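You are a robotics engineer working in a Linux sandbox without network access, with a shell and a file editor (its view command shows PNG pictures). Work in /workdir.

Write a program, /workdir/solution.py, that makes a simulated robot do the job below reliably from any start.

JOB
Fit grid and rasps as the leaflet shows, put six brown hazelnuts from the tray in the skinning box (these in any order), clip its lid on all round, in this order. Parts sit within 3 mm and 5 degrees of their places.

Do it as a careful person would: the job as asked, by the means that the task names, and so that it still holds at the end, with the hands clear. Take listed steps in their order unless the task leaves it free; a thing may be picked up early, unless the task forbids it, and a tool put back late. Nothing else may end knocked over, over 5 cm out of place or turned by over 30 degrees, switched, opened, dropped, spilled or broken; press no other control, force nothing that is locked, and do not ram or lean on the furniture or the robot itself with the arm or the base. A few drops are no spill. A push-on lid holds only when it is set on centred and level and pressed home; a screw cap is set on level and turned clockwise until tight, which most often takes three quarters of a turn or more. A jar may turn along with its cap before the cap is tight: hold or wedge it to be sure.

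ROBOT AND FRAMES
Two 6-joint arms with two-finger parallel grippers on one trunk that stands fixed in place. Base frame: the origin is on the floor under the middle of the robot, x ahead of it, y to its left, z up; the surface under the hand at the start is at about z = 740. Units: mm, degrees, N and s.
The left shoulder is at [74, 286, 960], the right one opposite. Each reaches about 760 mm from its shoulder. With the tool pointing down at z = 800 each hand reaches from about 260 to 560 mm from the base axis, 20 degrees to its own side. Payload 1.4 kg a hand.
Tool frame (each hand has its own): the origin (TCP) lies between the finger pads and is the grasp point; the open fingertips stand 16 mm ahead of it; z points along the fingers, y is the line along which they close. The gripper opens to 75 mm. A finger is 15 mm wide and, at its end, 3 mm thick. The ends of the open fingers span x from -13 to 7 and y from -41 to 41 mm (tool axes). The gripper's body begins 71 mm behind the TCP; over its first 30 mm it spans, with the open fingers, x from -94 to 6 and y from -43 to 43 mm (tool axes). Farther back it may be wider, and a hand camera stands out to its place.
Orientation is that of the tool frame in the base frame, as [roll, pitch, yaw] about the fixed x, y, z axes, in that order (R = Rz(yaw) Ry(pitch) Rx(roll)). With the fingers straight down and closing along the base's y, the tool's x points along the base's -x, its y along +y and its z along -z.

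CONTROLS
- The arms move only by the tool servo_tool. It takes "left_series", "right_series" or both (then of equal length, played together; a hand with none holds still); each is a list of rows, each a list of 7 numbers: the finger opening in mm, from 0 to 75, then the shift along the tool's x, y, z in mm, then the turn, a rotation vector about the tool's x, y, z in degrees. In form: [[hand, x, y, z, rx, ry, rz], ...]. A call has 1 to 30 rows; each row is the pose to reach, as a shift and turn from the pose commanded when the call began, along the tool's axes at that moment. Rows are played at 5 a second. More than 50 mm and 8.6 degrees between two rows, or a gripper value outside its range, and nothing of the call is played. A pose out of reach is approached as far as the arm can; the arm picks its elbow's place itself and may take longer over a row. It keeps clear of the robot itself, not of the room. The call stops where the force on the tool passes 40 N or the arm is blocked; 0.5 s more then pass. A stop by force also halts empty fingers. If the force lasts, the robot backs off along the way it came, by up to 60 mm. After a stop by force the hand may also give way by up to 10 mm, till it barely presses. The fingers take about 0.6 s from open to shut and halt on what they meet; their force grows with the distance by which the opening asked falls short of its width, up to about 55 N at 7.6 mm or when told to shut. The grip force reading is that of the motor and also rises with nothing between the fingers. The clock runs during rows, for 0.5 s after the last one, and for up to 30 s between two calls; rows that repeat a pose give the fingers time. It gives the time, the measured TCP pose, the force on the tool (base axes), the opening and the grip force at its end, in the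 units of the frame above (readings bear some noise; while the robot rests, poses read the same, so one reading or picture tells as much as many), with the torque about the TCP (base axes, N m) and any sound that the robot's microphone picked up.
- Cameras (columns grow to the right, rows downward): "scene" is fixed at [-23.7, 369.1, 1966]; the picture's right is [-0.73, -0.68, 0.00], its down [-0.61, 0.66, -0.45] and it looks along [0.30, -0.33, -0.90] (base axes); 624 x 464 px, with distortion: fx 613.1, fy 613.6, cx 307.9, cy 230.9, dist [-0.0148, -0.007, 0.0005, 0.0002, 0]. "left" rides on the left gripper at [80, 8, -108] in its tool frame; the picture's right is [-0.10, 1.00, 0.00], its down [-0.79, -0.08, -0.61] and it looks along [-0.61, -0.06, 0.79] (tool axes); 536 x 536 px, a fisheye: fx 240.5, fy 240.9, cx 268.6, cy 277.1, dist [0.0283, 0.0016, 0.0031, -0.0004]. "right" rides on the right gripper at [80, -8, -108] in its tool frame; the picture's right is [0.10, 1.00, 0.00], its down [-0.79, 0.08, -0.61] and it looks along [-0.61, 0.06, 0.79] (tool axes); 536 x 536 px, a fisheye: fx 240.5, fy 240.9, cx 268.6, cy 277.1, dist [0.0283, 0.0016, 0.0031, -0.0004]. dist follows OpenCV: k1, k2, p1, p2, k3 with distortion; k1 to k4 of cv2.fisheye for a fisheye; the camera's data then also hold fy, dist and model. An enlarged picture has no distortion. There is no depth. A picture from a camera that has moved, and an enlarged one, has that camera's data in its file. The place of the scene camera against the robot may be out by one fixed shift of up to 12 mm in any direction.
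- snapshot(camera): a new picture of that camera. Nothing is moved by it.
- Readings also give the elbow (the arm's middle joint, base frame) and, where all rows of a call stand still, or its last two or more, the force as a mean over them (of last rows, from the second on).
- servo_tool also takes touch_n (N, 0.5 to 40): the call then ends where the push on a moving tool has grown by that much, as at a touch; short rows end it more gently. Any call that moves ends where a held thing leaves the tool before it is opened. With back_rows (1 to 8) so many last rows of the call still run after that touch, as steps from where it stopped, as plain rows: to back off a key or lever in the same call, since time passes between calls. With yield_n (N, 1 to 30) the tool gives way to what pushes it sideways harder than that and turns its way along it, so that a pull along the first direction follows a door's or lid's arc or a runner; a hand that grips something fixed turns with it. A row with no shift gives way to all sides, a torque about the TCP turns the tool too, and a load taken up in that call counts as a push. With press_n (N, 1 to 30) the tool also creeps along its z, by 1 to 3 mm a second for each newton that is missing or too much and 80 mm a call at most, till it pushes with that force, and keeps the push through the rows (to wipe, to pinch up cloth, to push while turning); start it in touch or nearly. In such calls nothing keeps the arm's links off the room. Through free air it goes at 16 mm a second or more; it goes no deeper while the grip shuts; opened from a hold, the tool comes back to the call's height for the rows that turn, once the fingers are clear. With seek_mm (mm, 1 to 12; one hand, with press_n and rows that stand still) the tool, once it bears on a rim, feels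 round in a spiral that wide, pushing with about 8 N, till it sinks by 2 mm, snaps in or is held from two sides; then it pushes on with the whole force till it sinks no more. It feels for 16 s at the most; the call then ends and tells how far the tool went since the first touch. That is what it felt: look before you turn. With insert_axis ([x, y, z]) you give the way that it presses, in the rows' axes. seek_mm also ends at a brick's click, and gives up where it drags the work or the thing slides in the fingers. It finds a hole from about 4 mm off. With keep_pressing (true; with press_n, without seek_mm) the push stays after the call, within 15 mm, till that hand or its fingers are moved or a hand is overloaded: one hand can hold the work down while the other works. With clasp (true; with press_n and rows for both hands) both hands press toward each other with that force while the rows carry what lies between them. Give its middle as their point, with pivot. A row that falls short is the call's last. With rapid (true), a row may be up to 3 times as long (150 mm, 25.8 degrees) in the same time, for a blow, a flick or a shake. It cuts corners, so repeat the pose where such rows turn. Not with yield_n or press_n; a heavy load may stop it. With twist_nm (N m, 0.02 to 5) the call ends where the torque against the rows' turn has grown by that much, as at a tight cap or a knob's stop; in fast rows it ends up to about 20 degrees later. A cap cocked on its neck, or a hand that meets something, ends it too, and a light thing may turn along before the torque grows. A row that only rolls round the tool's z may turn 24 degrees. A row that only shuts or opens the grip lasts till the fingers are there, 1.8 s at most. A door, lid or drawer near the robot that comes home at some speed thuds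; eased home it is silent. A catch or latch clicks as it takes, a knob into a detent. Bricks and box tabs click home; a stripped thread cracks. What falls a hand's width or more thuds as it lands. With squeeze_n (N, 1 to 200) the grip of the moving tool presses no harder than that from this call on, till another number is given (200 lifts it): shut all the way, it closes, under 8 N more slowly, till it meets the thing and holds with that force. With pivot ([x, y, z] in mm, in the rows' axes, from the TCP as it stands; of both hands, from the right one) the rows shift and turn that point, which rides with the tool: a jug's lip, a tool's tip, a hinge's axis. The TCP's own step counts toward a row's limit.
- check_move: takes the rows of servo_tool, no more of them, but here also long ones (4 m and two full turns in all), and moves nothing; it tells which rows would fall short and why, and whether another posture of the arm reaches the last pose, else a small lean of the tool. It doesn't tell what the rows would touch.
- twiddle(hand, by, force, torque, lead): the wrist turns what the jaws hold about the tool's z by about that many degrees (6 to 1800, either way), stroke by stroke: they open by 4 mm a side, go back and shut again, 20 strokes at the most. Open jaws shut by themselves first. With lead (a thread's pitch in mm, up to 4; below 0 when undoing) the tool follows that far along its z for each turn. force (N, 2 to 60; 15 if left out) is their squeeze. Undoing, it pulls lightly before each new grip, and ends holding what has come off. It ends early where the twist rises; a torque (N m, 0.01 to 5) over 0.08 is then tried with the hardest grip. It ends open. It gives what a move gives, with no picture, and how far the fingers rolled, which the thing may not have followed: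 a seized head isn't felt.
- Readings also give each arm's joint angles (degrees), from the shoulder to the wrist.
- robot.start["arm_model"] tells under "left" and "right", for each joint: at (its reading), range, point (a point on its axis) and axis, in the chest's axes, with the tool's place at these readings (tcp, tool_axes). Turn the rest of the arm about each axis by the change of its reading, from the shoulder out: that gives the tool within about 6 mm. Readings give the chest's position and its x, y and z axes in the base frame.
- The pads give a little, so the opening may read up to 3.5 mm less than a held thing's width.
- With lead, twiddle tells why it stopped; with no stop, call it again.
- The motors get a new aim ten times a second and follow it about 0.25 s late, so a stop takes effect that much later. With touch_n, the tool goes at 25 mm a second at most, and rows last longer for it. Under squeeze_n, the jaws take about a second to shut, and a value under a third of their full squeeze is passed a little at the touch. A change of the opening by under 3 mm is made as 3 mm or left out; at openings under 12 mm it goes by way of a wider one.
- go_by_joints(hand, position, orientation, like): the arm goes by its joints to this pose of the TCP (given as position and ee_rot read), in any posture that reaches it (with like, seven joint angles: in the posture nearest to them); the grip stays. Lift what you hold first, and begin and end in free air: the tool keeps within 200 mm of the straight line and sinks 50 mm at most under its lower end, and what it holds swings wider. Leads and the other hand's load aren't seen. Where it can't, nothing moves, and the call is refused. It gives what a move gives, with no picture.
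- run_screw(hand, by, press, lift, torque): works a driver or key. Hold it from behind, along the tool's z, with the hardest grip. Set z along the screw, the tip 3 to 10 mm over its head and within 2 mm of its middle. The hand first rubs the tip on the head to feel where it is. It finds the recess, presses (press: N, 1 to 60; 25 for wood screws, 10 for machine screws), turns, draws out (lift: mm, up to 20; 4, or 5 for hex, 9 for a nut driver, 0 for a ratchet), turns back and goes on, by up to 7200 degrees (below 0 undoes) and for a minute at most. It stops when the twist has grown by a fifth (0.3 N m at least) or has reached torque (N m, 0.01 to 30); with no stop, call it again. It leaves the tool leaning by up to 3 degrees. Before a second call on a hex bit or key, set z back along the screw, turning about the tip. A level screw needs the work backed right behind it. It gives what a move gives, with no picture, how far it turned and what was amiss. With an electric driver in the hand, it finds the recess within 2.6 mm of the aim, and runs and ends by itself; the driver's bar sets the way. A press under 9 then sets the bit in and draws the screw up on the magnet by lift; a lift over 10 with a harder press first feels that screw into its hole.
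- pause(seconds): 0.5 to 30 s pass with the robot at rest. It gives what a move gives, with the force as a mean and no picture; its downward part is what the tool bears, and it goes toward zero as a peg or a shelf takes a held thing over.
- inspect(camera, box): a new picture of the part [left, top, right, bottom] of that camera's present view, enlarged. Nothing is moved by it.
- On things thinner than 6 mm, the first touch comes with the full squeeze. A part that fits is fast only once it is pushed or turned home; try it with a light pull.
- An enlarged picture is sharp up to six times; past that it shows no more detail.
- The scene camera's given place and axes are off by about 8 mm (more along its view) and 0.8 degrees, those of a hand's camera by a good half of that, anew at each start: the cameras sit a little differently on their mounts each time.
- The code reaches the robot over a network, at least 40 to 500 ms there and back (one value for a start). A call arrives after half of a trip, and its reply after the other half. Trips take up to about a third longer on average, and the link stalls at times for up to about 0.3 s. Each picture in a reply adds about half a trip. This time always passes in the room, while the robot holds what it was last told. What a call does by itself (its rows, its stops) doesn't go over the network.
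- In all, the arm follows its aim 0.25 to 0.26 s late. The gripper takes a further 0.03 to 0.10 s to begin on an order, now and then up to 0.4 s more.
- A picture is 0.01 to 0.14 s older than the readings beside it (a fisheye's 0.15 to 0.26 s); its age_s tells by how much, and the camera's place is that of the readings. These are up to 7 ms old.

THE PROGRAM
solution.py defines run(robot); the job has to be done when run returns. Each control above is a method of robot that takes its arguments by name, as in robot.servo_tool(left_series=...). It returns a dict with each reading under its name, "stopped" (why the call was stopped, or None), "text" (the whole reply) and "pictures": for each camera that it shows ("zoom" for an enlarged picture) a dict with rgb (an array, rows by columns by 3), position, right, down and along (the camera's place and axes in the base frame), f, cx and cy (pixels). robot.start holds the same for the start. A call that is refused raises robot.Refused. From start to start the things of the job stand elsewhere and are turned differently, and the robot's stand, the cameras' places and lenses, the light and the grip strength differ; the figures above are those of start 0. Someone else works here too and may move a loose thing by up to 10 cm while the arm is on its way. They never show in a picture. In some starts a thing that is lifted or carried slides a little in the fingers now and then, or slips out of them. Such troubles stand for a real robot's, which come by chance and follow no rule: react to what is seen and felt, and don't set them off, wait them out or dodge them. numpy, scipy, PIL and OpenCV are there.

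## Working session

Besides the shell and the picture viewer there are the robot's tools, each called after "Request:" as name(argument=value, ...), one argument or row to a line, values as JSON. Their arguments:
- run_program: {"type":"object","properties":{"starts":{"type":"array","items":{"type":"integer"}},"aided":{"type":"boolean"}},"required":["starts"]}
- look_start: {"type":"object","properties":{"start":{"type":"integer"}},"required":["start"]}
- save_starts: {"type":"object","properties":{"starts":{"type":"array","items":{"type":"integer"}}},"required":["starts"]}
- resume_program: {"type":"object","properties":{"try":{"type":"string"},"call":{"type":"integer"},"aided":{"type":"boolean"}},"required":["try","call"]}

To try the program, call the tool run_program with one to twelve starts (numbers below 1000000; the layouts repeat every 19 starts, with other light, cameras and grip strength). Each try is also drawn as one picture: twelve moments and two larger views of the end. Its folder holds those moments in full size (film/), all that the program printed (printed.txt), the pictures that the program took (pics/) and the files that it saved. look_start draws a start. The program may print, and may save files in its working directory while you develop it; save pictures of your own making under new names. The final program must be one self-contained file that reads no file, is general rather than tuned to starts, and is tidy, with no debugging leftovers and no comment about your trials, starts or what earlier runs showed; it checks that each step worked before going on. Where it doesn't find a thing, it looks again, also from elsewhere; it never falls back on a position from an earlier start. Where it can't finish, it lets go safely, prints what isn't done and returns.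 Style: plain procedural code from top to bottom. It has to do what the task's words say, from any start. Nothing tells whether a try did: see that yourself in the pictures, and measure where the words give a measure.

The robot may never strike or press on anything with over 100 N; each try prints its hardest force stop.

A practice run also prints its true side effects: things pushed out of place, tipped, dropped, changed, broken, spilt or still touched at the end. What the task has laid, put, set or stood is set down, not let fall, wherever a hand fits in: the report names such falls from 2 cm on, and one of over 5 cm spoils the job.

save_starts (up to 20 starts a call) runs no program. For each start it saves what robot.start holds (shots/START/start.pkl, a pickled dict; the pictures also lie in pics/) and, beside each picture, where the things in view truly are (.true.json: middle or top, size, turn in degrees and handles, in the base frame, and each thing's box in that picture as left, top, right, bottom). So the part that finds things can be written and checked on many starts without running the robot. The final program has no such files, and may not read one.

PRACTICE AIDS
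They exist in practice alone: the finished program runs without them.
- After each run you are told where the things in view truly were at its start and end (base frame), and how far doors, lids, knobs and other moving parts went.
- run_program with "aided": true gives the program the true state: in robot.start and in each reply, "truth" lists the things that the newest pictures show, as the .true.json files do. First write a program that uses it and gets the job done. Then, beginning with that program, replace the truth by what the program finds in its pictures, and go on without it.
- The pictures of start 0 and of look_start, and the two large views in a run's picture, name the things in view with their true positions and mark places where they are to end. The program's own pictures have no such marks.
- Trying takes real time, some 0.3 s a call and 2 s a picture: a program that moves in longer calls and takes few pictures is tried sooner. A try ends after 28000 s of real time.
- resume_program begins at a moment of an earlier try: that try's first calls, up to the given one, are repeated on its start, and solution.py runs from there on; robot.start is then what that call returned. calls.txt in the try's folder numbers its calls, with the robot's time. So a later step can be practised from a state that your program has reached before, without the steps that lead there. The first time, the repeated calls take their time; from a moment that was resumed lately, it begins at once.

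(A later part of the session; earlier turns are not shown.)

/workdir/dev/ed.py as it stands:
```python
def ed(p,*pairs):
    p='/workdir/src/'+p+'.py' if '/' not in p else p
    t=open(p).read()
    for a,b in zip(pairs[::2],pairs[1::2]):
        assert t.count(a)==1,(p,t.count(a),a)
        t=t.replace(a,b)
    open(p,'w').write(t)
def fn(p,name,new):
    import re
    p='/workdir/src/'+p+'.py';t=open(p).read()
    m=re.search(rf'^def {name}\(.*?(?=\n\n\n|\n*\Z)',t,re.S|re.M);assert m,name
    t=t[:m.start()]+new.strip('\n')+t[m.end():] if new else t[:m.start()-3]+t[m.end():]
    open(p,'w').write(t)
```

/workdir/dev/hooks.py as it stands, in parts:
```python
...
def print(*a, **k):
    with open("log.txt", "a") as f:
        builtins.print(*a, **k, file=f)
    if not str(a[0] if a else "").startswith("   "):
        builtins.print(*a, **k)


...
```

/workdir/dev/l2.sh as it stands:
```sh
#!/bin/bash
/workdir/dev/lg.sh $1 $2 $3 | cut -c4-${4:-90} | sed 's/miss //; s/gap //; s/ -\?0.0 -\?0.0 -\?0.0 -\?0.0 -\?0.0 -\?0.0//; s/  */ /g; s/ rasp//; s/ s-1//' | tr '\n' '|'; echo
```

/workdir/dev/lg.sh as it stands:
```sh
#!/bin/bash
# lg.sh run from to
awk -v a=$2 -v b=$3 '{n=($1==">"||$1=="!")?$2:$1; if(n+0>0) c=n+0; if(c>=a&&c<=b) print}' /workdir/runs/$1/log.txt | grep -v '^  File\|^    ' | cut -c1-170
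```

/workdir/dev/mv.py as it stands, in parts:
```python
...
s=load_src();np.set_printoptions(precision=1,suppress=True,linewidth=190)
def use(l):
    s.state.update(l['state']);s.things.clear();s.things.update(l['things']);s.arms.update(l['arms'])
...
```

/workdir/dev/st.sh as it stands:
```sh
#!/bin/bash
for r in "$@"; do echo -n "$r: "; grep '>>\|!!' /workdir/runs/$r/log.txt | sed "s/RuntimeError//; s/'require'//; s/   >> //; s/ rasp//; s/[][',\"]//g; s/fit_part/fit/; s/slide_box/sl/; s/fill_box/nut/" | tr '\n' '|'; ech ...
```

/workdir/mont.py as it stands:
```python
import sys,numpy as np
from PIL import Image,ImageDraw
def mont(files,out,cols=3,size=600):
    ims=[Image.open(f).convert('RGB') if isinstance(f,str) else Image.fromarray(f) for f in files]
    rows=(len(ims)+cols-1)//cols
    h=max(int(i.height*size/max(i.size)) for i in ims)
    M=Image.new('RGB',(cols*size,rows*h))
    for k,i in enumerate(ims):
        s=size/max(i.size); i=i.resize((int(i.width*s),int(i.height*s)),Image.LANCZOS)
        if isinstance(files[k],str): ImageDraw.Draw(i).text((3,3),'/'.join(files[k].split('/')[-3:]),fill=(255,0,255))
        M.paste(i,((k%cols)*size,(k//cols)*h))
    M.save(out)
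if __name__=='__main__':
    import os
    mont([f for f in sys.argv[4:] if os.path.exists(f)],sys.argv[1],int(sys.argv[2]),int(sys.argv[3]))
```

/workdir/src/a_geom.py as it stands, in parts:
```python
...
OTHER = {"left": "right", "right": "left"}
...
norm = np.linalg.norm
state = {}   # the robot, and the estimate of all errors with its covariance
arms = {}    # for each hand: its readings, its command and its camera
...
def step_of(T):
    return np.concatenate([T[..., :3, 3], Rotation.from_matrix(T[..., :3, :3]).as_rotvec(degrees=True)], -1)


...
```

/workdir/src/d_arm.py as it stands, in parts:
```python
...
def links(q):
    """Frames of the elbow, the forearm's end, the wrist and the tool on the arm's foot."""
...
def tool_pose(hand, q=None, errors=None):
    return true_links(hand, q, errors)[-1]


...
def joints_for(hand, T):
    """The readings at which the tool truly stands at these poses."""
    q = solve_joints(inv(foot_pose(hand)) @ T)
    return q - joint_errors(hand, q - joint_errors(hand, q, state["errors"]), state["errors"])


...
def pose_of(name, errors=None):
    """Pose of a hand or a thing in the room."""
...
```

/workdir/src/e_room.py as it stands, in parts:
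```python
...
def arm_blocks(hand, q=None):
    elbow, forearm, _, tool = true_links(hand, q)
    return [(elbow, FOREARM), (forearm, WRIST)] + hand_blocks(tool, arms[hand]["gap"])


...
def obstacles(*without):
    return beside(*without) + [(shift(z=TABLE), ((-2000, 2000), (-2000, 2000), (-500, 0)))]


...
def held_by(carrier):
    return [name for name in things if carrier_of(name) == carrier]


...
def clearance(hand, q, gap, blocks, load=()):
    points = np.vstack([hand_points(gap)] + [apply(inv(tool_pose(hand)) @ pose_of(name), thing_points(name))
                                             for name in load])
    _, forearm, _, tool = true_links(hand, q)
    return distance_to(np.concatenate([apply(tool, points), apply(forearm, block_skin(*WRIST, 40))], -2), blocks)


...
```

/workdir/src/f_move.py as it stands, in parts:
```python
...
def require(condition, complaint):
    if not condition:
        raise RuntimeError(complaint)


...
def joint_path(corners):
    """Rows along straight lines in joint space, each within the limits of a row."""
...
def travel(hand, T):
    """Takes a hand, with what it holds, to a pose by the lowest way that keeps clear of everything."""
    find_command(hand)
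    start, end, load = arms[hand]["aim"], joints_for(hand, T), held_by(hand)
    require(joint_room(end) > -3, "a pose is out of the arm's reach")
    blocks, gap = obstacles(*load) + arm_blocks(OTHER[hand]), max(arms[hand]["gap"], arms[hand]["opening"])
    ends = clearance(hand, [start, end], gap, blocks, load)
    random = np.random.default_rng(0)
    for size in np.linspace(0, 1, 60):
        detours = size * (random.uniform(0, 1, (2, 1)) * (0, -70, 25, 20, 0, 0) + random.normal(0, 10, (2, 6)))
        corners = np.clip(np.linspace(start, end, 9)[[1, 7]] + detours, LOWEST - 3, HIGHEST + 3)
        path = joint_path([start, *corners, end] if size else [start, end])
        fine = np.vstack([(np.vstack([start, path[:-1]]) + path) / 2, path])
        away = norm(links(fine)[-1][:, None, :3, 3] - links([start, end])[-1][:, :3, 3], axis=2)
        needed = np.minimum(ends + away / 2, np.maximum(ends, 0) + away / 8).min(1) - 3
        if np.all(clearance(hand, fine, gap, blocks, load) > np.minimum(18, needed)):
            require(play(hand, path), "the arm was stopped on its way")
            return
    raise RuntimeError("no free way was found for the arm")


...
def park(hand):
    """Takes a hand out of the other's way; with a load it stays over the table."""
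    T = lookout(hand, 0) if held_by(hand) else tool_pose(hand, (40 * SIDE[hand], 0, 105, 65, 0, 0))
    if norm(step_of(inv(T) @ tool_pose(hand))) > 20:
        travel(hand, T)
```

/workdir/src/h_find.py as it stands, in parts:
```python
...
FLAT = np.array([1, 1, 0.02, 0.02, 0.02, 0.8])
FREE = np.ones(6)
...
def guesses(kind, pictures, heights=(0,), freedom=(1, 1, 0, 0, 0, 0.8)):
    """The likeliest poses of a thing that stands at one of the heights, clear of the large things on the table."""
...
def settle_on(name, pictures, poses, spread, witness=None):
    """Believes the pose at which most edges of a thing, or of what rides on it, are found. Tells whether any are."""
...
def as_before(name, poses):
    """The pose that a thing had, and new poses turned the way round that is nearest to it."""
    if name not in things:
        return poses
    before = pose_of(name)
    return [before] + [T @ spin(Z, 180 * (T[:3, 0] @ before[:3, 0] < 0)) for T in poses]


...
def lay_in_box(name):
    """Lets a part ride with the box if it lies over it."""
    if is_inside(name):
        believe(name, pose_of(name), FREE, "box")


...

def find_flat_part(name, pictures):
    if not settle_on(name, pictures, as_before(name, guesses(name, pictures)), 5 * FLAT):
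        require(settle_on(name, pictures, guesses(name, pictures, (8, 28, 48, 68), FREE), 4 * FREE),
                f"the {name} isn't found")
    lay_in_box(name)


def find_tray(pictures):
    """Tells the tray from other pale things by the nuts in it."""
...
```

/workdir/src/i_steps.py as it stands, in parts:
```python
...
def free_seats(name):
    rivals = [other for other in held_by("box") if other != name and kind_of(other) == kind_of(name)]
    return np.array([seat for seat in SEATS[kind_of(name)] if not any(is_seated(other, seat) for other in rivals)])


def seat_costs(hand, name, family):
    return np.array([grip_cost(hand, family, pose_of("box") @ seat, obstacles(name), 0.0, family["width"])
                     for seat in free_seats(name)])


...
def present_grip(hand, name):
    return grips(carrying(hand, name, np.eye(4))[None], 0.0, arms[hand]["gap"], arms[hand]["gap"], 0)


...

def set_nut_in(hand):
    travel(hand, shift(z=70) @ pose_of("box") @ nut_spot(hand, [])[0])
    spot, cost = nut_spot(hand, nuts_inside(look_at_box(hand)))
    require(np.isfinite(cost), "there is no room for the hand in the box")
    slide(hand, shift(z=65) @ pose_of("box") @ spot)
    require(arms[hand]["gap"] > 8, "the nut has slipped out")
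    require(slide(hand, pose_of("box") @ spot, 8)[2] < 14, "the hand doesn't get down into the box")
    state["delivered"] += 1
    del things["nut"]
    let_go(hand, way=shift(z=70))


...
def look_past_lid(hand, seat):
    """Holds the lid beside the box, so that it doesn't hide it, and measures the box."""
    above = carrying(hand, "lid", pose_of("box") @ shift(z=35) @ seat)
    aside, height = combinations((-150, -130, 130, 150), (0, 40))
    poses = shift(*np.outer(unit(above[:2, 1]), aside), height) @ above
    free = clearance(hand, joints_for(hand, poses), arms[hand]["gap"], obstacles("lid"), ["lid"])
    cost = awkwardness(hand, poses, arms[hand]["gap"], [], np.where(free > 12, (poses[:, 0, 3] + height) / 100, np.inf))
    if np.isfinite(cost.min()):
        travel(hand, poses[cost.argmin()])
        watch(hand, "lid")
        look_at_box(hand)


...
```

Request:
run_program(
  starts=[0,1,2,4,12,13,16],
  aided=true,
)

```text
start 0: the program ran to its end; ended at 978 s after 468 calls; force stops 0; side effects: none; picture: runs/033_start0/film.png
truly, at the start (base frame, mm): skinning box middle [437.0, 41.0, 775.0], turned -90.0 degrees; grid middle [281.0, 40.0, 764.0], turned -85.0 degrees; rasp plate middle [491.0, -122.0, 776.0], turned -110.0 degrees; rasp plate middle [471.0, -179.0, 776.0], turned -110.0 degrees; brown hazelnut middle [352.0, -242.0, 749.0], turned 151.0 degrees; skinning box inside top [437.0, 41.0, 755.0], turned -90.0 degrees; brown hazelnut middle [295.0, -240.0, 749.0], turned 16.0 degrees; brown hazelnut middle [356.0, -205.0, 749.0], turned -100.0 degrees; brown hazelnut middle [325.0, -222.0, 749.0], turned 127.0 degrees; brown hazelnut middle [326.0, -182.0, 749.0], turned -63.0 degrees; brown hazelnut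 middle [295.0, -158.0, 749.0], turned 124.0 degrees; skinning box lid middle [464.0, 268.0, 757.0], turned -174.0 degrees; burnt hazelnut middle [290.0, -200.0, 749.0], turned 179.0 degrees; tray middle [322.0, -203.0, 748.0], turned -90.0 degrees; burnt hazelnut middle [354.0, -163.0, 749.0], turned -116.0 degrees; skinning box right clip middle [361.0, 257.0, 746.0], turned to 0.0 degrees (shut 0.0, open 90.0)
truly, at the end (base frame, mm): skinning box middle [435.0, 43.0, 775.0], turned -92.0 degrees; grid middle [435.0, 42.0, 768.0], turned 90.0 degrees; rasp plate middle [432.0, -18.0, 772.0], turned -92.0 degrees; rasp plate middle [437.0, 103.0, 772.0], turned 89.0 degrees; brown hazelnut middle [441.0, 99.0, 762.0], turned -41.0 degrees; skinning box inside top [435.0, 43.0, 755.0], turned -92.0 degrees; brown hazelnut middle [457.0, 43.0, 762.0], turned -61.0 degrees; brown hazelnut middle [434.0, 15.0, 762.0], turned -102.0 degrees; brown hazelnut middle [434.0, 77.0, 762.0], turned -161.0 degrees; brown hazelnut middle [421.0, 50.0, 762.0], turned 123.0 degrees; brown hazelnut middle [407.0, 69.0, 762.0], turned 70.0 degrees; skinning box lid middle [435.0, 43.0, 822.0], turned 88.0 degrees; burnt hazelnut middle [290.0, -200.0, 749.0], turned 179.0 degrees; tray middle [322.0, -203.0, 748.0], turned -90.0 degrees; burnt hazelnut middle [354.0, -163.0, 749.0], turned -116.0 degrees; skinning box right clip middle [437.0, 135.0, 800.0], turned to 90.0 degrees (shut 0.0, open 90.0)
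truly, parts that move: skinning box right clip turns from 0 (shut) to 90 (open) degrees: 0 at the start, 0 to 90 on the way, 90 at the end; skinning box back clip turns from 0 (shut) to 90 (open) degrees: 0 at the start, 0 to 90 on the way, 90 at the end; skinning box front clip turns from 0 (shut) to 90 (open) degrees: 0 at the start, 0 to 90 on the way, 90 at the end; skinning box left clip turns from 0 (shut) to 90 (open) degrees: 0 at the start, 0 to 90 on the way, 90 at the end
Setback: the grid has slipped out
Setback: the second rasp has slipped out

start 1: the program ran to its end; ended at 991 s after 480 calls; force stops 0; side effects: none; picture: runs/033_start1/film.png
truly, at the start (base frame, mm): skinning box middle [485.0, 71.0, 775.0], turned -88.0 degrees; grid middle [296.0, 96.0, 764.0], turned -172.0 degrees; rasp plate middle [482.0, -102.0, 776.0], turned -90.0 degrees; rasp plate middle [482.0, -162.0, 776.0], turned -90.0 degrees; brown hazelnut middle [306.0, -121.0, 749.0], turned -59.0 degrees; skinning box inside top [485.0, 71.0, 755.0], turned -88.0 degrees; brown hazelnut middle [280.0, -182.0, 749.0], turned 20.0 degrees; brown hazelnut middle [309.0, -160.0, 749.0], turned 132.0 degrees; brown hazelnut middle [337.0, -179.0, 749.0], turned 155.0 degrees; brown hazelnut middle [339.0, -141.0, 749.0], turned -96.0 degrees; brown hazelnut middle [274.0, -99.0, 749.0], turned 128.0 degrees; skinning box lid middle [389.0, 319.0, 757.0], turned 118.0 degrees; tray middle [305.0, -142.0, 748.0], turned -85.0 degrees; burnt hazelnut middle [272.0, -141.0, 749.0], turned -177.0 degrees; burnt hazelnut middle [333.0, -99.0, 749.0], turned -112.0 degrees; skinning box back clip middle [325.0, 284.0, 746.0], turned to 0.0 degrees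 (shut 0.0, open 90.0)
truly, at the end (base frame, mm): skinning box middle [329.0, 87.0, 775.0], turned 75.0 degrees; grid middle [329.0, 87.0, 768.0], turned 76.0 degrees; rasp plate middle [312.0, 29.0, 772.0], turned -105.0 degrees; rasp plate middle [346.0, 145.0, 772.0], turned 75.0 degrees; brown hazelnut middle [341.0, 128.0, 762.0], turned -11.0 degrees; skinning box inside top [329.0, 87.0, 755.0], turned 75.0 degrees; brown hazelnut middle [323.0, 64.0, 762.0], turned -166.0 degrees; brown hazelnut middle [350.0, 109.0, 762.0], turned -2.0 degrees; brown hazelnut middle [351.0, 81.0, 762.0], turned -99.0 degrees; brown hazelnut middle [302.0, 95.0, 762.0], turned -16.0 degrees; brown hazelnut middle [322.0, 121.0, 762.0], turned 175.0 degrees; skinning box lid middle [356.0, 301.0, 757.0], turned -119.0 degrees; skinning box front clip middle [292.0, 337.0, 746.0], turned to 0.3 degrees (shut 0.0, open 90.0); skinning box left clip middle [406.0, 391.0, 746.0], turned to 0.7 degrees (shut 0.0, open 90.0); skinning box back clip middle [420.0, 265.0, 746.0], turned to 1.3 degrees (shut 0.0, open 90.0); skinning box right clip middle [305.0, 211.0, 746.0], turned to 0.4 degrees (shut 0.0, open 90.0)
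truly, parts that move: skinning box back clip turns from 0 (shut) to 90 (open) degrees: 0 at the start, 0 to 1.3 on the way, 1.3 at the end; skinning box left clip turns from 0 (shut) to 90 (open) degrees: 0 at the start, 0 to 0.7 on the way, 0.7 at the end; skinning box front clip turns from 0 (shut) to 90 (open) degrees: 0 at the start, 0 to 0.3 on the way, 0.3 at the end; skinning box right clip turns from 0 (shut) to 90 (open) degrees: 0 at the start, 0 to 0.7 on the way, 0.4 at the end
Setback: the lid has slipped out
Setback: no free way was found for the arm
Setback: no free way was found for the arm
Setback: the lid isn't where it was
Setback: the lid isn't where it was
Setback: the lid isn't where it was
Setback: the lid isn't where it was
Not done: press the lid on
Not done: close the clips
Not done: slide the box back

start 2: the program ran to its end; ended at 944 s after 473 calls; force stops 0; side effects: skin nut5 was dropped, not set down; brown hazelnut was let fall 7 cm into its place; picture: runs/033_start2/film.png
truly, at the start (base frame, mm): skinning box middle [503.0, 54.0, 775.0], turned 77.0 degrees; grid middle [330.0, 64.0, 764.0], turned -102.0 degrees; rasp plate middle [532.0, -182.0, 776.0], turned -88.0 degrees; rasp plate middle [555.0, -237.0, 776.0], turned 79.0 degrees; brown hazelnut middle [387.0, -189.0, 749.0], turned -103.0 degrees; skinning box inside top [503.0, 54.0, 755.0], turned 77.0 degrees; brown hazelnut middle [381.0, -226.0, 749.0], turned 149.0 degrees; brown hazelnut middle [325.0, -222.0, 749.0], turned 14.0 degrees; brown hazelnut middle [358.0, -165.0, 749.0], turned -66.0 degrees; brown hazelnut middle [356.0, -204.0, 749.0], turned 125.0 degrees; brown hazelnut middle [328.0, -139.0, 749.0], turned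 122.0 degrees; skinning box lid middle [398.0, 302.0, 757.0], turned 111.0 degrees; burnt hazelnut middle [321.0, -181.0, 749.0], turned 176.0 degrees; tray middle [353.0, -185.0, 748.0], turned -92.0 degrees; burnt hazelnut middle [387.0, -147.0, 749.0], turned -119.0 degrees; skinning box left clip middle [435.0, 206.0, 746.0], turned to 0.0 degrees (shut 0.0, open 90.0)
truly, at the end (base frame, mm): skinning box middle [486.0, 53.0, 775.0], turned 77.0 degrees; grid middle [485.0, 52.0, 768.0], turned -103.0 degrees; rasp plate middle [472.0, -5.0, 772.0], turned -103.0 degrees; rasp plate middle [499.0, 112.0, 772.0], turned 77.0 degrees; brown hazelnut middle [526.0, 31.0, 762.0], turned -94.0 degrees; skinning box inside top [486.0, 53.0, 755.0], turned 77.0 degrees; brown hazelnut middle [516.0, 106.0, 762.0], turned -78.0 degrees; brown hazelnut middle [470.0, 24.0, 762.0], turned 157.0 degrees; brown hazelnut middle [479.0, 38.0, 762.0], turned -130.0 degrees; brown hazelnut middle [498.0, 108.0, 762.0], turned 140.0 degrees; brown hazelnut middle [533.0, 59.0, 763.0], turned -81.0 degrees; skinning box lid middle [486.0, 53.0, 822.0], turned 76.0 degrees; burnt hazelnut middle [321.0, -181.0, 749.0], turned 176.0 degrees; tray middle [353.0, -185.0, 748.0], turned -92.0 degrees; burnt hazelnut middle [387.0, -147.0, 749.0], turned -119.0 degrees; plate rack middle [533.0, -214.0, 759.0], turned -88.0 degrees
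truly, parts that move: skinning box left clip turns from 0 (shut) to 90 (open) degrees: 0 at the start, 0 to 90 on the way, 90 at the end; skinning box back clip turns from 0 (shut) to 90 (open) degrees: 0 at the start, 0 to 90 on the way, 90 at the end; skinning box front clip turns from 0 (shut) to 90 (open) degrees: 0 at the start, 0 to 90 on the way, 90 at the end; skinning box right clip turns from 0 (shut) to 90 (open) degrees: 0 at the start, 0 to 90 on the way, 90 at the end
Setback: the nut has slipped out
Setback: the arm was stopped on its way

start 4: the program ran to its end; ended at 1142 s after 567 calls; force stops 0; side effects: none; picture: runs/033_start4/film.png
truly, at the start (base frame, mm): skinning box middle [583.0, -22.0, 775.0], turned -87.0 degrees; grid middle [388.0, 24.0, 764.0], turned 58.0 degrees; rasp plate middle [561.0, -183.0, 776.0], turned -112.0 degrees; rasp plate middle [631.0, -283.0, 768.0], turned 8.0 degrees; brown hazelnut middle [399.0, -219.0, 749.0], turned 126.0 degrees; skinning box inside top [583.0, -22.0, 755.0], turned -87.0 degrees; brown hazelnut middle [425.0, -239.0, 749.0], turned 150.0 degrees; brown hazelnut middle [369.0, -237.0, 749.0], turned 15.0 degrees; brown hazelnut middle [400.0, -179.0, 749.0], turned -64.0 degrees; brown hazelnut middle [370.0, -154.0, 749.0], turned 123.0 degrees; brown hazelnut middle [430.0, -202.0, 749.0], turned -101.0 degrees; skinning box lid middle [462.0, 262.0, 757.0], turned 42.0 degrees; skinning box back clip middle [412.0, 316.0, 746.0], turned to 0.0 degrees (shut 0.0, open 90.0); skinning box left clip middle [385.0, 192.0, 746.0], turned to 0.0 degrees (shut 0.0, open 90.0); skinning box right clip middle [538.0, 331.0, 746.0], turned to 0.0 degrees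 (shut 0.0, open 90.0); skinning box front clip middle [511.0, 207.0, 746.0], turned to 0.0 degrees (shut 0.0, open 90.0)
truly, at the end (base frame, mm): skinning box middle [580.0, -13.0, 775.0], turned -85.0 degrees; grid middle [579.0, -15.0, 768.0], turned 95.0 degrees; rasp plate middle [574.0, 46.0, 772.0], turned 95.0 degrees; rasp plate middle [584.0, -72.0, 772.0], turned -85.0 degrees; brown hazelnut middle [563.0, -11.0, 762.0], turned 126.0 degrees; skinning box inside top [580.0, -13.0, 755.0], turned -85.0 degrees; brown hazelnut middle [580.0, -46.0, 762.0], turned 167.0 degrees; brown hazelnut middle [598.0, -70.0, 762.0], turned 63.0 degrees; brown hazelnut middle [600.0, -52.0, 762.0], turned 84.0 degrees; brown hazelnut middle [576.0, 0.0, 762.0], turned 10.0 degrees; brown hazelnut middle [603.0, -32.0, 762.0], turned 147.0 degrees; skinning box lid middle [580.0, -13.0, 822.0], turned -85.0 degrees; burnt hazelnut middle [364.0, -196.0, 749.0], turned 178.0 degrees; tray middle [396.0, -200.0, 748.0], turned -91.0 degrees; burnt hazelnut middle [429.0, -160.0, 749.0], turned -117.0 degrees; plate rack middle [549.0, -213.0, 759.0], turned -112.0 degrees
truly, parts that move: skinning box back clip turns from 0 (shut) to 90 (open) degrees: 0 at the start, 0 to 90 on the way, 90 at the end; skinning box left clip turns from 0 (shut) to 90 (open) degrees: 0 at the start, 0 to 90 on the way, 90 at the end; skinning box right clip turns from 0 (shut) to 90 (open) degrees: 0 at the start, 0 to 90 on the way, 90 at the end; skinning box front clip turns from 0 (shut) to 90 (open) degrees: 0 at the start, 0 to 90 on the way, 90 at the end
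Setback: the first rasp has slipped out
Setback: the first rasp isn't where it was
Setback: the lid has slipped out

start 12: the program ran to its end; ended at 1371 s after 578 calls; force stops 0; side effects: none; picture: runs/033_start12/film.png
truly, at the start (base frame, mm): skinning box middle [572.0, -30.0, 775.0], turned 85.0 degrees; grid middle [417.0, 54.0, 764.0], turned -101.0 degrees; rasp plate middle [607.0, -163.0, 776.0], turned -100.0 degrees; rasp plate middle [640.0, -326.0, 768.0], turned -82.0 degrees; brown hazelnut middle [401.0, -205.0, 749.0], turned -66.0 degrees; skinning box inside top [572.0, -30.0, 755.0], turned 85.0 degrees; brown hazelnut middle [371.0, -179.0, 749.0], turned 122.0 degrees; brown hazelnut middle [424.0, -266.0, 749.0], turned 149.0 degrees; brown hazelnut middle [430.0, -229.0, 749.0], turned -103.0 degrees; brown hazelnut middle [368.0, -262.0, 749.0], turned 14.0 degrees; brown hazelnut middle [398.0, -244.0, 749.0], turned 125.0 degrees; skinning box lid middle [476.0, 251.0, 757.0], turned 116.0 degrees; burnt hazelnut middle [364.0, -221.0, 749.0], turned 176.0 degrees; tray middle [396.0, -225.0, 748.0], turned -92.0 degrees; burnt hazelnut middle [430.0, -187.0, 749.0], turned -119.0 degrees; skinning box right clip middle [431.0, 344.0, 746.0], turned to 0.0 degrees (shut 0.0, open 90.0)
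truly, at the end (base frame, mm): skinning box middle [546.0, -26.0, 775.0], turned 85.0 degrees; grid middle [545.0, -25.0, 768.0], turned -95.0 degrees; rasp plate middle [540.0, -86.0, 772.0], turned -95.0 degrees; rasp plate middle [550.0, 34.0, 772.0], turned 85.0 degrees; brown hazelnut middle [565.0, 31.0, 762.0], turned -26.0 degrees; skinning box inside top [546.0, -26.0, 755.0], turned 85.0 degrees; brown hazelnut middle [553.0, 20.0, 762.0], turned 127.0 degrees; brown hazelnut middle [552.0, -39.0, 762.0], turned -24.0 degrees; brown hazelnut middle [577.0, -26.0, 762.0], turned 155.0 degrees; brown hazelnut middle [531.0, -26.0, 762.0], turned 77.0 degrees; brown hazelnut middle [549.0, -53.0, 762.0], turned 136.0 degrees; skinning box lid middle [546.0, -26.0, 822.0], turned 85.0 degrees; burnt hazelnut middle [364.0, -221.0, 749.0], turned 176.0 degrees; tray middle [396.0, -226.0, 748.0], turned -92.0 degrees; burnt hazelnut middle [428.0, -189.0, 749.0], turned -125.0 degrees
truly, parts that move: skinning box right clip turns from 0 (shut) to 90 (open) degrees: 0 at the start, 0 to 90 on the way, 90 at the end; skinning box back clip turns from 0 (shut) to 90 (open) degrees: 0 at the start, 0 to 90 on the way, 90 at the end; skinning box left clip turns from 0 (shut) to 90 (open) degrees: 0 at the start, 0 to 90 on the way, 90 at the end; skinning box front clip turns from 0 (shut) to 90 (open) degrees: 0 at the start, 0 to 90 on the way, 90 at the end
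Setback: the first rasp has slipped out
Setback: no hand can get at the first rasp
Setback: the nut has slipped out

start 13: the program ran to its end; ended at 1072 s after 457 calls; force stops 0; side effects: none; picture: runs/033_start13/film.png
truly, at the start (base frame, mm): skinning box middle [447.0, 30.0, 775.0], turned -89.0 degrees; grid middle [297.0, 22.0, 764.0], turned 78.0 degrees; rasp plate middle [484.0, -167.0, 776.0], turned -100.0 degrees; rasp plate middle [473.0, -226.0, 776.0], turned -100.0 degrees; brown hazelnut middle [333.0, -191.0, 749.0], turned 40.0 degrees; skinning box inside top [447.0, 30.0, 755.0], turned -89.0 degrees; brown hazelnut middle [251.0, -200.0, 749.0], turned -68.0 degrees; brown hazelnut middle [273.0, -228.0, 749.0], turned 43.0 degrees; brown hazelnut middle [255.0, -257.0, 749.0], turned 67.0 degrees; brown hazelnut middle [312.0, -224.0, 749.0], turned -147.0 degrees; brown hazelnut middle [293.0, -257.0, 749.0], turned 176.0 degrees; skinning box lid middle [419.0, 275.0, 757.0], turned 53.0 degrees; burnt hazelnut middle [335.0, -251.0, 749.0], turned 160.0 degrees; tray middle [291.0, -223.0, 748.0], turned -173.0 degrees; burnt hazelnut middle [291.0, -190.0, 749.0], turned 95.0 degrees; skinning box left clip middle [357.0, 192.0, 746.0], turned to 0.0 degrees (shut 0.0, open 90.0)
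truly, at the end (base frame, mm): skinning box middle [440.0, 34.0, 775.0], turned -90.0 degrees; grid middle [440.0, 34.0, 768.0], turned 91.0 degrees; rasp plate middle [439.0, -26.0, 772.0], turned -90.0 degrees; rasp plate middle [442.0, 95.0, 772.0], turned 89.0 degrees; skinning box inside top [440.0, 34.0, 755.0], turned -90.0 degrees; brown hazelnut middle [483.0, 31.0, 762.0], turned -125.0 degrees; brown hazelnut middle [483.0, 11.0, 762.0], turned -140.0 degrees; brown hazelnut middle [484.0, 60.0, 762.0], turned 109.0 degrees; brown hazelnut middle [465.0, 23.0, 762.0], turned 114.0 degrees; brown hazelnut middle [434.0, 49.0, 763.0], turned -155.0 degrees; skinning box lid middle [440.0, 34.0, 822.0], turned -91.0 degrees; burnt hazelnut middle [335.0, -251.0, 749.0], turned 160.0 degrees; tray middle [291.0, -223.0, 748.0], turned -173.0 degrees; burnt hazelnut middle [291.0, -190.0, 749.0], turned 95.0 degrees; plate rack middle [478.0, -199.0, 759.0], turned -100.0 degrees; skinning box left clip middle [441.0, 127.0, 800.0], turned to 90.0 degrees (shut 0.0, open 90.0)
truly, parts that move: skinning box left clip turns from 0 (shut) to 90 (open) degrees: 0 at the start, 0 to 90 on the way, 90 at the end; skinning box back clip turns from 0 (shut) to 90 (open) degrees: 0 at the start, 0 to 90 on the way, 90 at the end; skinning box front clip turns from 0 (shut) to 90 (open) degrees: 0 at the start, 0 to 90 on the way, 90 at the end; skinning box right clip turns from 0 (shut) to 90 (open) degrees: 0 at the start, 0 to 90 on the way, 90 at the end
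Setback: the second rasp has slipped out
Setback: the lid has slipped out

start 16: the program ran to its end; ended at 870 s after 424 calls; force stops 0; side effects: none; picture: runs/033_start16/film.png
truly, at the start (base frame, mm): skinning box middle [445.0, 82.0, 775.0], turned -92.0 degrees; grid middle [290.0, 73.0, 764.0], turned -109.0 degrees; rasp plate middle [465.0, -72.0, 776.0], turned -82.0 degrees; rasp plate middle [491.0, -236.0, 768.0], turned 113.0 degrees; brown hazelnut middle [273.0, -166.0, 749.0], turned 18.0 degrees; skinning box inside top [445.0, 82.0, 755.0], turned -92.0 degrees; brown hazelnut middle [330.0, -165.0, 749.0], turned 153.0 degrees; brown hazelnut middle [333.0, -128.0, 749.0], turned -98.0 degrees; brown hazelnut middle [302.0, -106.0, 749.0], turned -61.0 degrees; brown hazelnut middle [302.0, -146.0, 749.0], turned 129.0 degrees; brown hazelnut middle [270.0, -83.0, 749.0], turned 126.0 degrees; skinning box lid middle [437.0, 334.0, 757.0], turned 127.0 degrees; tray middle [299.0, -127.0, 748.0], turned -88.0 degrees; burnt hazelnut middle [266.0, -125.0, 749.0], turned -179.0 degrees; burnt hazelnut middle [329.0, -86.0, 749.0], turned -114.0 degrees; plate rack middle [469.0, -104.0, 759.0], turned -82.0 degrees
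truly, at the end (base frame, mm): skinning box middle [448.0, 82.0, 775.0], turned -93.0 degrees; grid middle [449.0, 82.0, 768.0], turned -92.0 degrees; rasp plate middle [452.0, 142.0, 772.0], turned 87.0 degrees; rasp plate middle [447.0, 22.0, 772.0], turned -93.0 degrees; skinning box inside top [448.0, 82.0, 755.0], turned -93.0 degrees; brown hazelnut middle [428.0, 29.0, 762.0], turned -53.0 degrees; brown hazelnut middle [446.0, 35.0, 762.0], turned 123.0 degrees; skinning box lid middle [448.0, 82.0, 822.0], turned -93.0 degrees; skinning box left clip middle [453.0, 174.0, 800.0], turned to 90.0 degrees (shut 0.0, open 90.0); burnt hazelnut middle [266.0, -125.0, 749.0], turned -179.0 degrees; tray middle [299.0, -127.0, 748.0], turned -88.0 degrees; skinning box front clip middle [386.0, 85.0, 800.0], turned to 90.0 degrees (shut 0.0, open 90.0); tea towel middle [655.0, 429.0, 760.0], its own corners [[669.0, 283.0, 741.0], [717.0, 420.0, 741.0], [602.0, 541.0, 741.0], [605.0, 439.0, 764.0]], 21% lying open; burnt hazelnut middle [329.0, -86.0, 749.0], turned -114.0 degrees
truly, parts that move: skinning box back clip turns from 0 (shut) to 90 (open) degrees: 0 at the start, 0 to 90 on the way, 90 at the end; skinning box left clip turns from 0 (shut) to 90 (open) degrees: 0 at the start, 0 to 90 on the way, 90 at the end; skinning box right clip turns from 0 (shut) to 90 (open) degrees: 0 at the start, 0 to 90 on the way, 90 at the end; skinning box front clip turns from 0 (shut) to 90 (open) degrees: 0 at the start, 0 to 90 on the way, 90 at the end
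Setback: the nut has slipped out
```

```bash
cd /workdir/dev; ./st.sh 033_start1 033_start2 033_start16 | cut -c1-2500; grep "found" ../runs/033_start1/log.txt | tail -7 | sed 's/.*lid \(\[[^]]*\]\).*box \(\[[^]]*\]\).*/lid \1 box \2/' ; cd ..; rm -f v/*; python3 mont.py v/a.jpg 3 440 $(ls runs/033_start{0,1,2,4,12,16}/s*leaf.jpg)
```

```text
033_start1: 6 survey|20 calibrate|41 survey|65 fit grid|65 sl|DROP grid 74 298.  94. 750.|103 fit first|103 sl|148 fit second|148 sl|204 nut|222 nut|239 nut|256 nut|272 nut|288 nut|305 nut|311 fit_lid|311 sl|DROP lid 320 457. 204. 858.|   !! 322 (the lid has slipped out) fit_lid look_past_lid watch |327 survey|344 fit_lid|344 sl|   !! 352 (no free way was found for the arm) fit_lid look_past_lid travel|355 survey|370 fit_lid|   !! 370 (no free way was found for the arm) fit_lid look_past_lid travel|370 put_down left lid|381 survey|398 fit_lid|398 sl|   !! 401 (the lid isnt where it was) fit_lid fetch take close_on look_at |406 survey|422 fit_lid|422 sl|   !! 424 (the lid isnt where it was) fit_lid fetch take close_on look_at |429 survey|446 fit_lid|446 sl|   !! 449 (the lid isnt where it was) fit_lid fetch take close_on look_at |454 survey|470 fit_lid|470 sl|   !! 472 (the lid isnt where it was) fit_lid fetch take close_on look_at |
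033_start2: 6 survey|20 calibrate|41 survey|64 fit grid|64 sl|DROP grid 73 325.  68. 750.|103 fit first|103 sl|158 fit second|158 sl|197 nut|DROP nut 211 439. -16. 844.|   !! 215 (the nut has slipped out) nut set_nut_in |220 survey|239 nut|258 nut|274 nut|291 nut|307 nut|323 nut|350 fit_lid|350 sl|   !! 361 (the arm was stopped on its way) fit_lid look_past_lid travel |366 survey|385 fit_lid|385 sl|413 clip_lid|450 put_box_back|450 sl|
033_start16: 6 survey|20 calibrate|41 survey|67 fit grid|67 sl|101 fit first|101 sl|141 fit second|141 sl|193 nut|DROP nut 203 331.  72. 843.|   !! 207 (the nut has slipped out) nut set_nut_in |212 survey|229 nut|245 nut|261 nut|277 nut|294 nut|310 nut|333 fit_lid|333 sl|DROP lid 342 423. 343. 752.|366 clip_lid|400 put_box_back|400 sl|
   found grid [ 331.   85.  745.    1.   -0. -104.]; box [ 331.   85.  740.    0.   -0. -106.]; tray [ 306. -146.  740.   -0.    0.   94.]; rack [ 485. -138.  740.   -0.    0.   90.]; first rasp [ 351.  153.  744.   -0.    0. -106.]; second rasp [312.  17. 744.  -0.  -0.  75.]; lid [328. 201. 955.  -0.   5.   0.]; [577.  49. 740.   0.   0.   2.]
   !! 370 RuntimeError('no free way was found for the arm') ['fit_lid', 'look_past_lid', 'travel']
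Setback: no free way was found for the arm
   found grid [ 332.   84.  744.    0.    0. -104.]; box [ 332.   85.  740.   -0.    0. -106.]; tray [ 306. -146.  740.   -0.    0.   94.]; rack [ 486. -139.  740.    0.    0.   90.]; first rasp [ 352.  154.  744.    2.    1. -106.]; second rasp [313.  17. 744.  -0.  -0.  74.]; lid [360. 297. 748.  -0.   0.  60.]; [579.  45. 740.   0.   0.   1.]
   found grid [ 331.   84.  744.    1.   -1. -104.]; box [ 332.   84.  740.    0.   -0. -105.]; tray [ 306. -145.  740.    0.    0.   94.]; rack [ 486. -137.  740.   -0.    0.   90.]; first rasp [ 353.  153.  743.    2.   -0. -106.]; second rasp [313.  16. 744.  -1.  -1.  75.]; lid [360. 298. 748.  -0.   0.  60.]; [582.  42. 740.   0.   0.   2.]
   found grid [ 332.   85.  744.    0.    0. -104.]; box [ 331.   85.  740.    0.   -0. -105.]; tray [ 305. -145.  740.    0.    0.   94.]; rack [ 485. -137.  740.   -0.    0.   90.]; first rasp [ 352.  154.  743.    2.    0. -106.]; second rasp [312.  17. 744.  -0.  -0.  75.]; lid [360. 298. 748.  -0.   0.  60.]; [579.  49. 740.   0.   0.   1.]
   found grid [ 331.   85.  744.    1.   -1. -104.]; box [ 331.   85.  740.    0.   -0. -106.]; tray [ 305. -145.  740.    0.    0.   94.]; rack [ 486. -137.  740.   -0.    0.   90.]; first rasp [ 353.  154.  744.    3.   -0. -106.]; second rasp [312.  17. 744.  -1.  -1.  75.]; lid [360. 297. 748.  -0.   0.  60.]; [583.  42. 740.   0.   0.   1.]
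```

View /workdir/v/a.jpg

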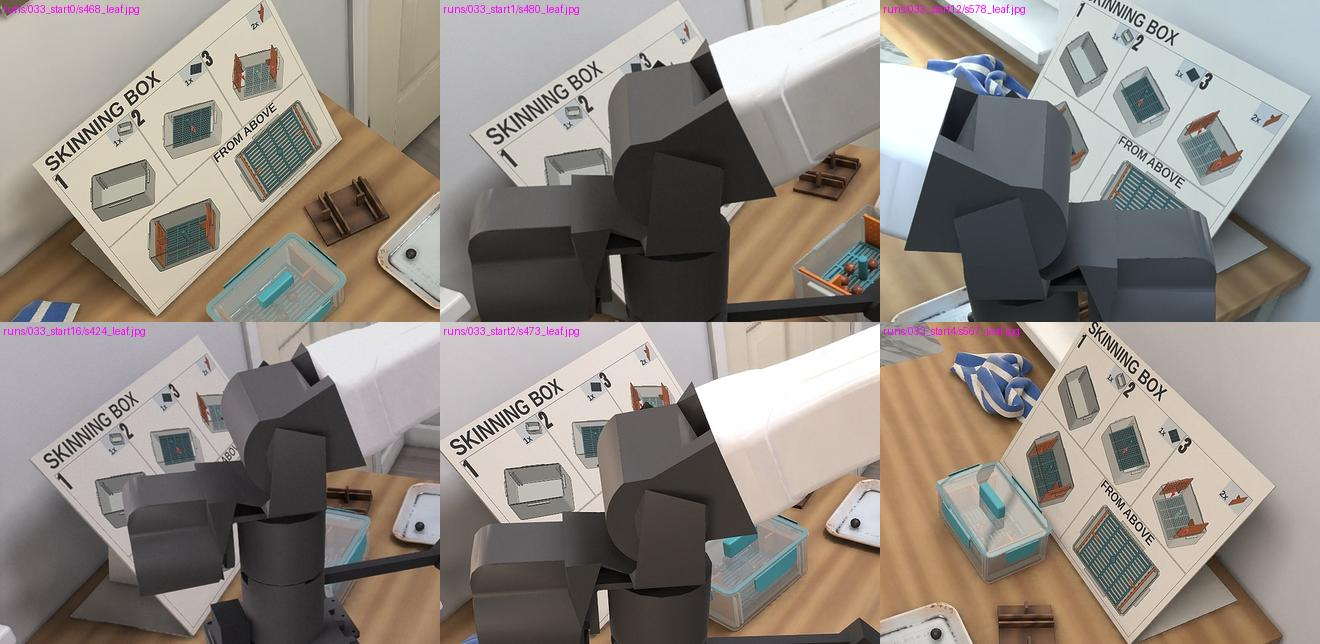

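```bash
cd /workdir/dev; ./l2.sh 033_start2 356 366 160; echo; ./l2.sh 033_start1 344 353 70; cat mv.py | head -30; cat ck.py
```

```text
> 356 l 1.0 -1.1 1.3 37.6|> 357 l 1.2 -0.5 1.0 37.6|> 359 l -1.5 0.0 -1.5 13.3 [-267.9 -100.5 18.4]|360 l lid: ok 1.00/38 s1 1.0 -0.7 0.1 -0.1 -0.3 0.2|360 l lid: ok 1.00/38 s0 1.0 -0.7 0.1 -0.1 -0.3 0.2|360 l lid: ok 1.00/38 s0 1.0 -0.7 0.1 -0.1 -0.3 0.2|360 l lid: ok 1.00/38 s0 1.0 -0.7 0.1 -0.1 -0.3 0.2|! 361 stopped in row 5 (left hand): the held thing left the tool; the commanded pose is now the measured one |!! 361 RuntimeError('the arm was stopped on its way') ['fit_lid', 'look_past_lid', 'travel', 'require']|back: the arm was stopped on its way|> 362 l 0.1 0.5 0.0 0.0|> 364 l 0.9 -0.0 1.8 8.0|> 365 r 0.5 0.1 1.2 19.8|>> 366 survey|

344 l box: ok 0.89/155 s1 -0.9 -0.1 -0.1 -0.1 0.1 -0.1|344 l grid: ok 0.88/43 s1 0.1 0.6 0.2 0.2 0.3 1.2|344 l first: ok 0.97/39 s4 -2.5 1.4 -0.7 0.6 1.5 -0.3|344 l second: ok 1.00/28 s0 -0.6 0.3 0.2 -0.5 -0.0 -0.0|found grid [ 333. 85. 744. 0. 0. -104.]; box [ 332. 85. |>> 344 fit_lid|>> 344 slide_box|346 l lid: ok 1.00/63 s1 0.6 0.1 0.3 0.1 0.0 0.0|> 347 l 0.8 0.4 1.2 38.0|348 l lid: ok 1.00/59 s3 1.2 -0.5 0.1 0.1 -0.0 -0.1|> 349 l -0.4 0.2 0.0 38.0|> 351 l -0.3 0.1 -0.8 13.2 [-156.8 88.9 19.3]|352 l lid: ok 0.99/40 s0 -0.0 -0.5 -0.0 0.0 0.3 0.2|352 l lid: ok 0.99/40 s0 0.0 -0.5 -0.0 0.0 0.3 0.2|352 l lid: ok 0.99/40 s0 0.0 -0.5 -0.0 0.0 0.3 0.2|352 l lid: ok 0.99/40 s0 0.0 -0.5 -0.0 0.0 0.3 0.2|!! 352 RuntimeError('no free way was found for the arm') ['fit_lid'|back: no free way was found for the arm|> 353 l -1.3 1.0 -1.6 13.2 [-157.3 86.8 115.2]|
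from util import *
import os
s=load_src();np.set_printoptions(precision=1,suppress=True,linewidth=190)
def use(l):
    s.state.update(l['state']);s.things.clear();s.things.update(l['things']);s.arms.update(l['arms'])
if __name__=='__main__':
  run,a,b,name=sys.argv[1],int(sys.argv[2]),int(sys.argv[3]),sys.argv[4]
  M=pickle.load(open(f'../runs/{run}/moves.pkl','rb'))
  idx=sorted(int(os.path.basename(f)[3:-4]) for f in glob.glob(f'../runs/{run}/log*.pkl'))
  for m in M:
    if a<=m['call']<=b:
        i=min([i for i in idx if i>m['call']] or idx[-1:])
        l=pickle.load(open(f'../runs/{run}/log{i:03d}.pkl','rb'))
        if l['things'][name]['carrier'] not in s.SIDE: l=pickle.load(open(f'../runs/{run}/log{max(j for j in idx if j<m["call"]):03d}.pkl','rb'))
        use(l);h=m['h'];s.arms[h]['q']=m['q']
        R=s.inv(s.pose_of('box'))@s.pose_of(name)
        if R[0,0]<0:R=s.spin(2,180)@R
        tr=[t['centre'] for t in l['truth'] if t['name'] in('skinning box',name)] if i==m['call']+1 else ''
        print(m['call'],len(m['path']),s.step_of(R),'lag',(s.tool_pose(h)-s.tool_pose(h,m['path'][-1]))[:3,3],'dq',m['q']-m['path'][-1],tr)
import pickle,sys
l=pickle.load(open(f'/workdir/runs/{sys.argv[1]}/log{int(sys.argv[2]):03d}.pkl','rb'));del l['pic'],l['truth'];pickle.dump(l,open('/tmp/ck.pkl','wb'))
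```

```bash
cd /workdir/dev; cat > /tmp/t.py <<'EOF'
import sys; sys.path.insert(0,'/workdir/dev')
from mv import *
l=pickle.load(open('../runs/033_start1/log352.pkl','rb'));use(l)
h='left'
print('lid',s.step_of(s.pose_of('lid')),'box',s.step_of(s.pose_of('box')),'tool',s.step_of(s.tool_pose(h)), s.arms[h]['q'], s.arms['right']['q'])
costs=s.seat_costs(h,'lid',s.present_grip(h,'lid'));seat=s.free_seats('lid')[costs.argmin()];print(costs)
def travel(hand,T):
    start,end,load=s.arms[hand]['aim'],s.joints_for(hand,T),s.held_by(hand)
    print('goal',s.step_of(T),end)
    blocks,gap=s.obstacles(*load)+s.arm_blocks(s.OTHER[hand]),14
    ends=s.clearance(hand,[start,end],gap,blocks,load);print(ends)
    random=np.random.default_rng(0)
    for size in np.linspace(0,1,60):
        detours=size*(random.uniform(0,1,(2,1))*(0,-70,25,20,0,0)+random.normal(0,10,(2,6)))
        corners=np.clip(np.linspace(start,end,9)[[1,7]]+detours,s.LOWEST-3,s.HIGHEST+3)
        path=s.joint_path([start,*corners,end] if size else [start,end])
        fine=np.vstack([(np.vstack([start,path[:-1]])+path)/2,path])
        away=s.norm(s.links(fine)[-1][:,None,:3,3]-s.links([start,end])[-1][:,:3,3],axis=2)
        needed=np.minimum(ends+away/2,np.maximum(ends,0)+away/8).min(1)-3
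        c=s.clearance(hand,fine,gap,blocks,load)-np.minimum(18,needed);k=c.argmin()
        b=np.argmin([s.clearance(hand,fine[k:k+1],gap,[x],load)[0] for x in blocks])
        print(round(size,2),c.min().round(),s.tool_pose(hand,fine[k])[:3,3].round(),b,end=' | ')
s.travel=travel
try:s.look_past_lid(h,seat)
except Exception as e:print(repr(e))
EOF
python3 /tmp/t.py | cut -c1-2400
```

```text
lid [459.8 212.4 759.2   0.    0.1 -82.5] box [ 332.1   85.1  740.    -0.     0.  -105.5] tool [459.4 212.5 792.4 115.9 132.6  -4.8] [-15.1  42.1  91.1  45.8  -6.3 -66.7] [-39.7   0.3 104.9  65.1  -0.2  -0.1]
[[1.1]
 [2.6]]
goal [457.2  50.9 873.2 140.5 107.1  -6. ] [-34.4  50.5  56.5  72.1  -6.9 -70.5]
[-0.5 30.1]
0.0 -10.0 [472. 119. 839.] 7 | 0.02 -10.0 [471. 130. 837.] 7 | 0.03 -8.0 [469. 141. 838.] 7 | 0.05 -8.0 [468. 145. 840.] 6 | 0.07 -7.0 [472. 154. 840.] 6 | 0.08 -6.0 [467. 161. 841.] 6 | 0.1 -5.0 [460. 177. 841.] 7 | 0.12 -8.0 [477. 152. 840.] 7 | 0.14 -3.0 [449. 207. 845.] 6 | 0.15 -6.0 [479. 155. 844.] 7 | 0.17 -3.0 [457. 204. 835.] 6 | 0.19 -5.0 [457. 179. 841.] 7 | 0.2 -4.0 [460. 186. 844.] 7 | 0.22 -4.0 [459. 204. 845.] 6 | 0.24 -2.0 [459. 200. 834.] 6 | 0.25 -3.0 [466. 188. 841.] 7 | 0.27 -7.0 [429.  46. 856.] 7 | 0.29 -4.0 [446. 192. 834.] 6 | 0.31 -3.0 [449. 197. 838.] 7 | 0.32 -3.0 [456. 209. 845.] 7 | 0.34 -3.0 [475. 199. 842.] 6 | 0.36 -2.0 [464. 213. 849.] 6 | 0.37 -3.0 [455. 205. 836.] 6 | 0.39 -4.0 [446. 202. 836.] 7 | 0.41 -4.0 [470. 188. 843.] 7 | 0.42 0.0 [462. 218. 822.] 6 | 0.44 -5.0 [430.  65. 856.] 7 | 0.46 -3.0 [473. 213. 837.] 6 | 0.47 -5.0 [427. 189. 835.] 6 | 0.49 0.0 [462. 215. 809.] 6 | 0.51 -4.0 [444. 226. 838.] 6 | 0.53 -3.0 [451. 218. 844.] 6 | 0.54 -4.0 [433. 207. 842.] 7 | 0.56 -4.0 [466. 238. 773.] 23 | 0.58 -2.0 [463. 211. 838.] 6 | 0.59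 -3.0 [454. 205. 836.] 7 | 0.61 -2.0 [450. 211. 836.] 6 | 0.63 -3.0 [464. 208. 834.] 6 | 0.64 -5.0 [431. 220. 837.] 6 | 0.66 -5.0 [429. 175. 844.] 7 | 0.68 -6.0 [401. 123. 853.] 7 | 0.69 -10.0 [467.  28. 854.] 7 | 0.71 -3.0 [463. 209. 836.] 6 | 0.73 -15.0 [337. 198. 856.] 6 | 0.75 -24.0 [422.  60. 791.] 23 | 0.76 -2.0 [457. 216. 835.] 6 | 0.78 -3.0 [474. 195. 831.] 6 | 0.8 -9.0 [446. 139. 847.] 7 | 0.81 -4.0 [469. 212. 838.] 6 | 0.83 -77.0 [400. 197. 733.] 23 | 0.85 -5.0 [454. 175. 850.] 6 | 0.86 -3.0 [467. 201. 849.] 6 | 0.88 -62.0 [479. 228. 730.] 23 | 0.9 -2.0 [473. 214. 834.] 6 | 0.92 -12.0 [369. 286. 813.] 6 | 0.93 -1.0 [464. 215. 823.] 6 | 0.95 -14.0 [410.  56. 850.] 5 | 0.97 -4.0 [466. 197. 833.] 15 | 0.98 -4.0 [439. 208. 831.] 6 | 1.0 -3.0 [452. 192. 844.] 6 | KeyError('lens')
```

```bash
cd /workdir/dev; cat > /tmp/e.py <<'EOF'
import sys; sys.path.insert(0,'/workdir/dev')
from ed import *
fn('h_find','find_flat_part','''def find_flat_part(name, pictures):
    """Finds the grid or the lid flat on the table or, where that fails, at any height and slant."""
    found = settle_on(name, pictures, map(upright, as_before(name, guesses(name, pictures))), 5 * FLAT)
    if not found or state["setbacks"] > 1:
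        poses = as_before(name, guesses(name, pictures, (8, 28, 48, 68), FREE))
        require(settle_on(name, pictures, poses, 4 * FREE) or found, f"the {name} isn't found")
    lay_in_box(name)
''')
ed('f_move','''    for size in np.linspace(0, 1, 60):''','''    for margin, size in itertools.product((18, 9, 3), np.linspace(0, 1, 60)):''','np.minimum(18, needed)','np.minimum(margin, needed)')
ed('i_steps','''def set_nut_in(hand):
''','''def set_nut_in(hand):
    park(OTHER[hand])
''','''    if np.isfinite(cost.min()):
        travel(hand, poses[cost.argmin()])
''','''    if np.isfinite(cost.min()):
        park(OTHER[hand])
        travel(hand, poses[cost.argmin()])
''')
EOF
python3 /tmp/e.py
cat > tnut.py <<'EOF'
from mv import *
for run in sys.argv[1:]:
    fs=sorted(glob.glob(f'../runs/{run}/log*.pkl'))[::-1]
    for f in fs:
        t=pickle.load(open(f,'rb'))['truth'] or []
        n=[x['centre'] for x in t if x['name']=='brown hazelnut']
        if len(n)==6: print(run,f[-7:],len(fs),np.round(n).astype(int).tolist());break
EOF
python3 tnut.py 033_start16 033_start13 031_start98 031_start54 031_start57 031_start68
```

```text
033_start16 415.pkl 145 [[471, 122, 762], [428, 29, 762], [446, 35, 762], [457, 103, 762], [405, 74, 763], [439, 112, 762]]
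033_start13 448.pkl 152 [[458, 92, 763], [483, 31, 762], [483, 11, 762], [484, 60, 762], [465, 23, 762], [434, 49, 763]]
031_start98 513.pkl 177 [[581, -45, 762], [607, -39, 762], [588, -2, 762], [595, -81, 763], [591, -62, 762], [572, -13, 762]]
031_start54 378.pkl 131 [[452, 19, 762], [455, 106, 762], [417, 37, 762], [439, 32, 762], [431, 58, 762], [474, 49, 762]]
031_start57 423.pkl 150 [[434, 68, 762], [452, 39, 762], [430, 25, 762], [406, 43, 762], [432, 11, 762], [448, 8, 762]]
031_start68 435.pkl 149 [[513, 189, 762], [498, 155, 762], [492, 177, 762], [509, 175, 762], [504, 89, 762], [512, 116, 762]]
```

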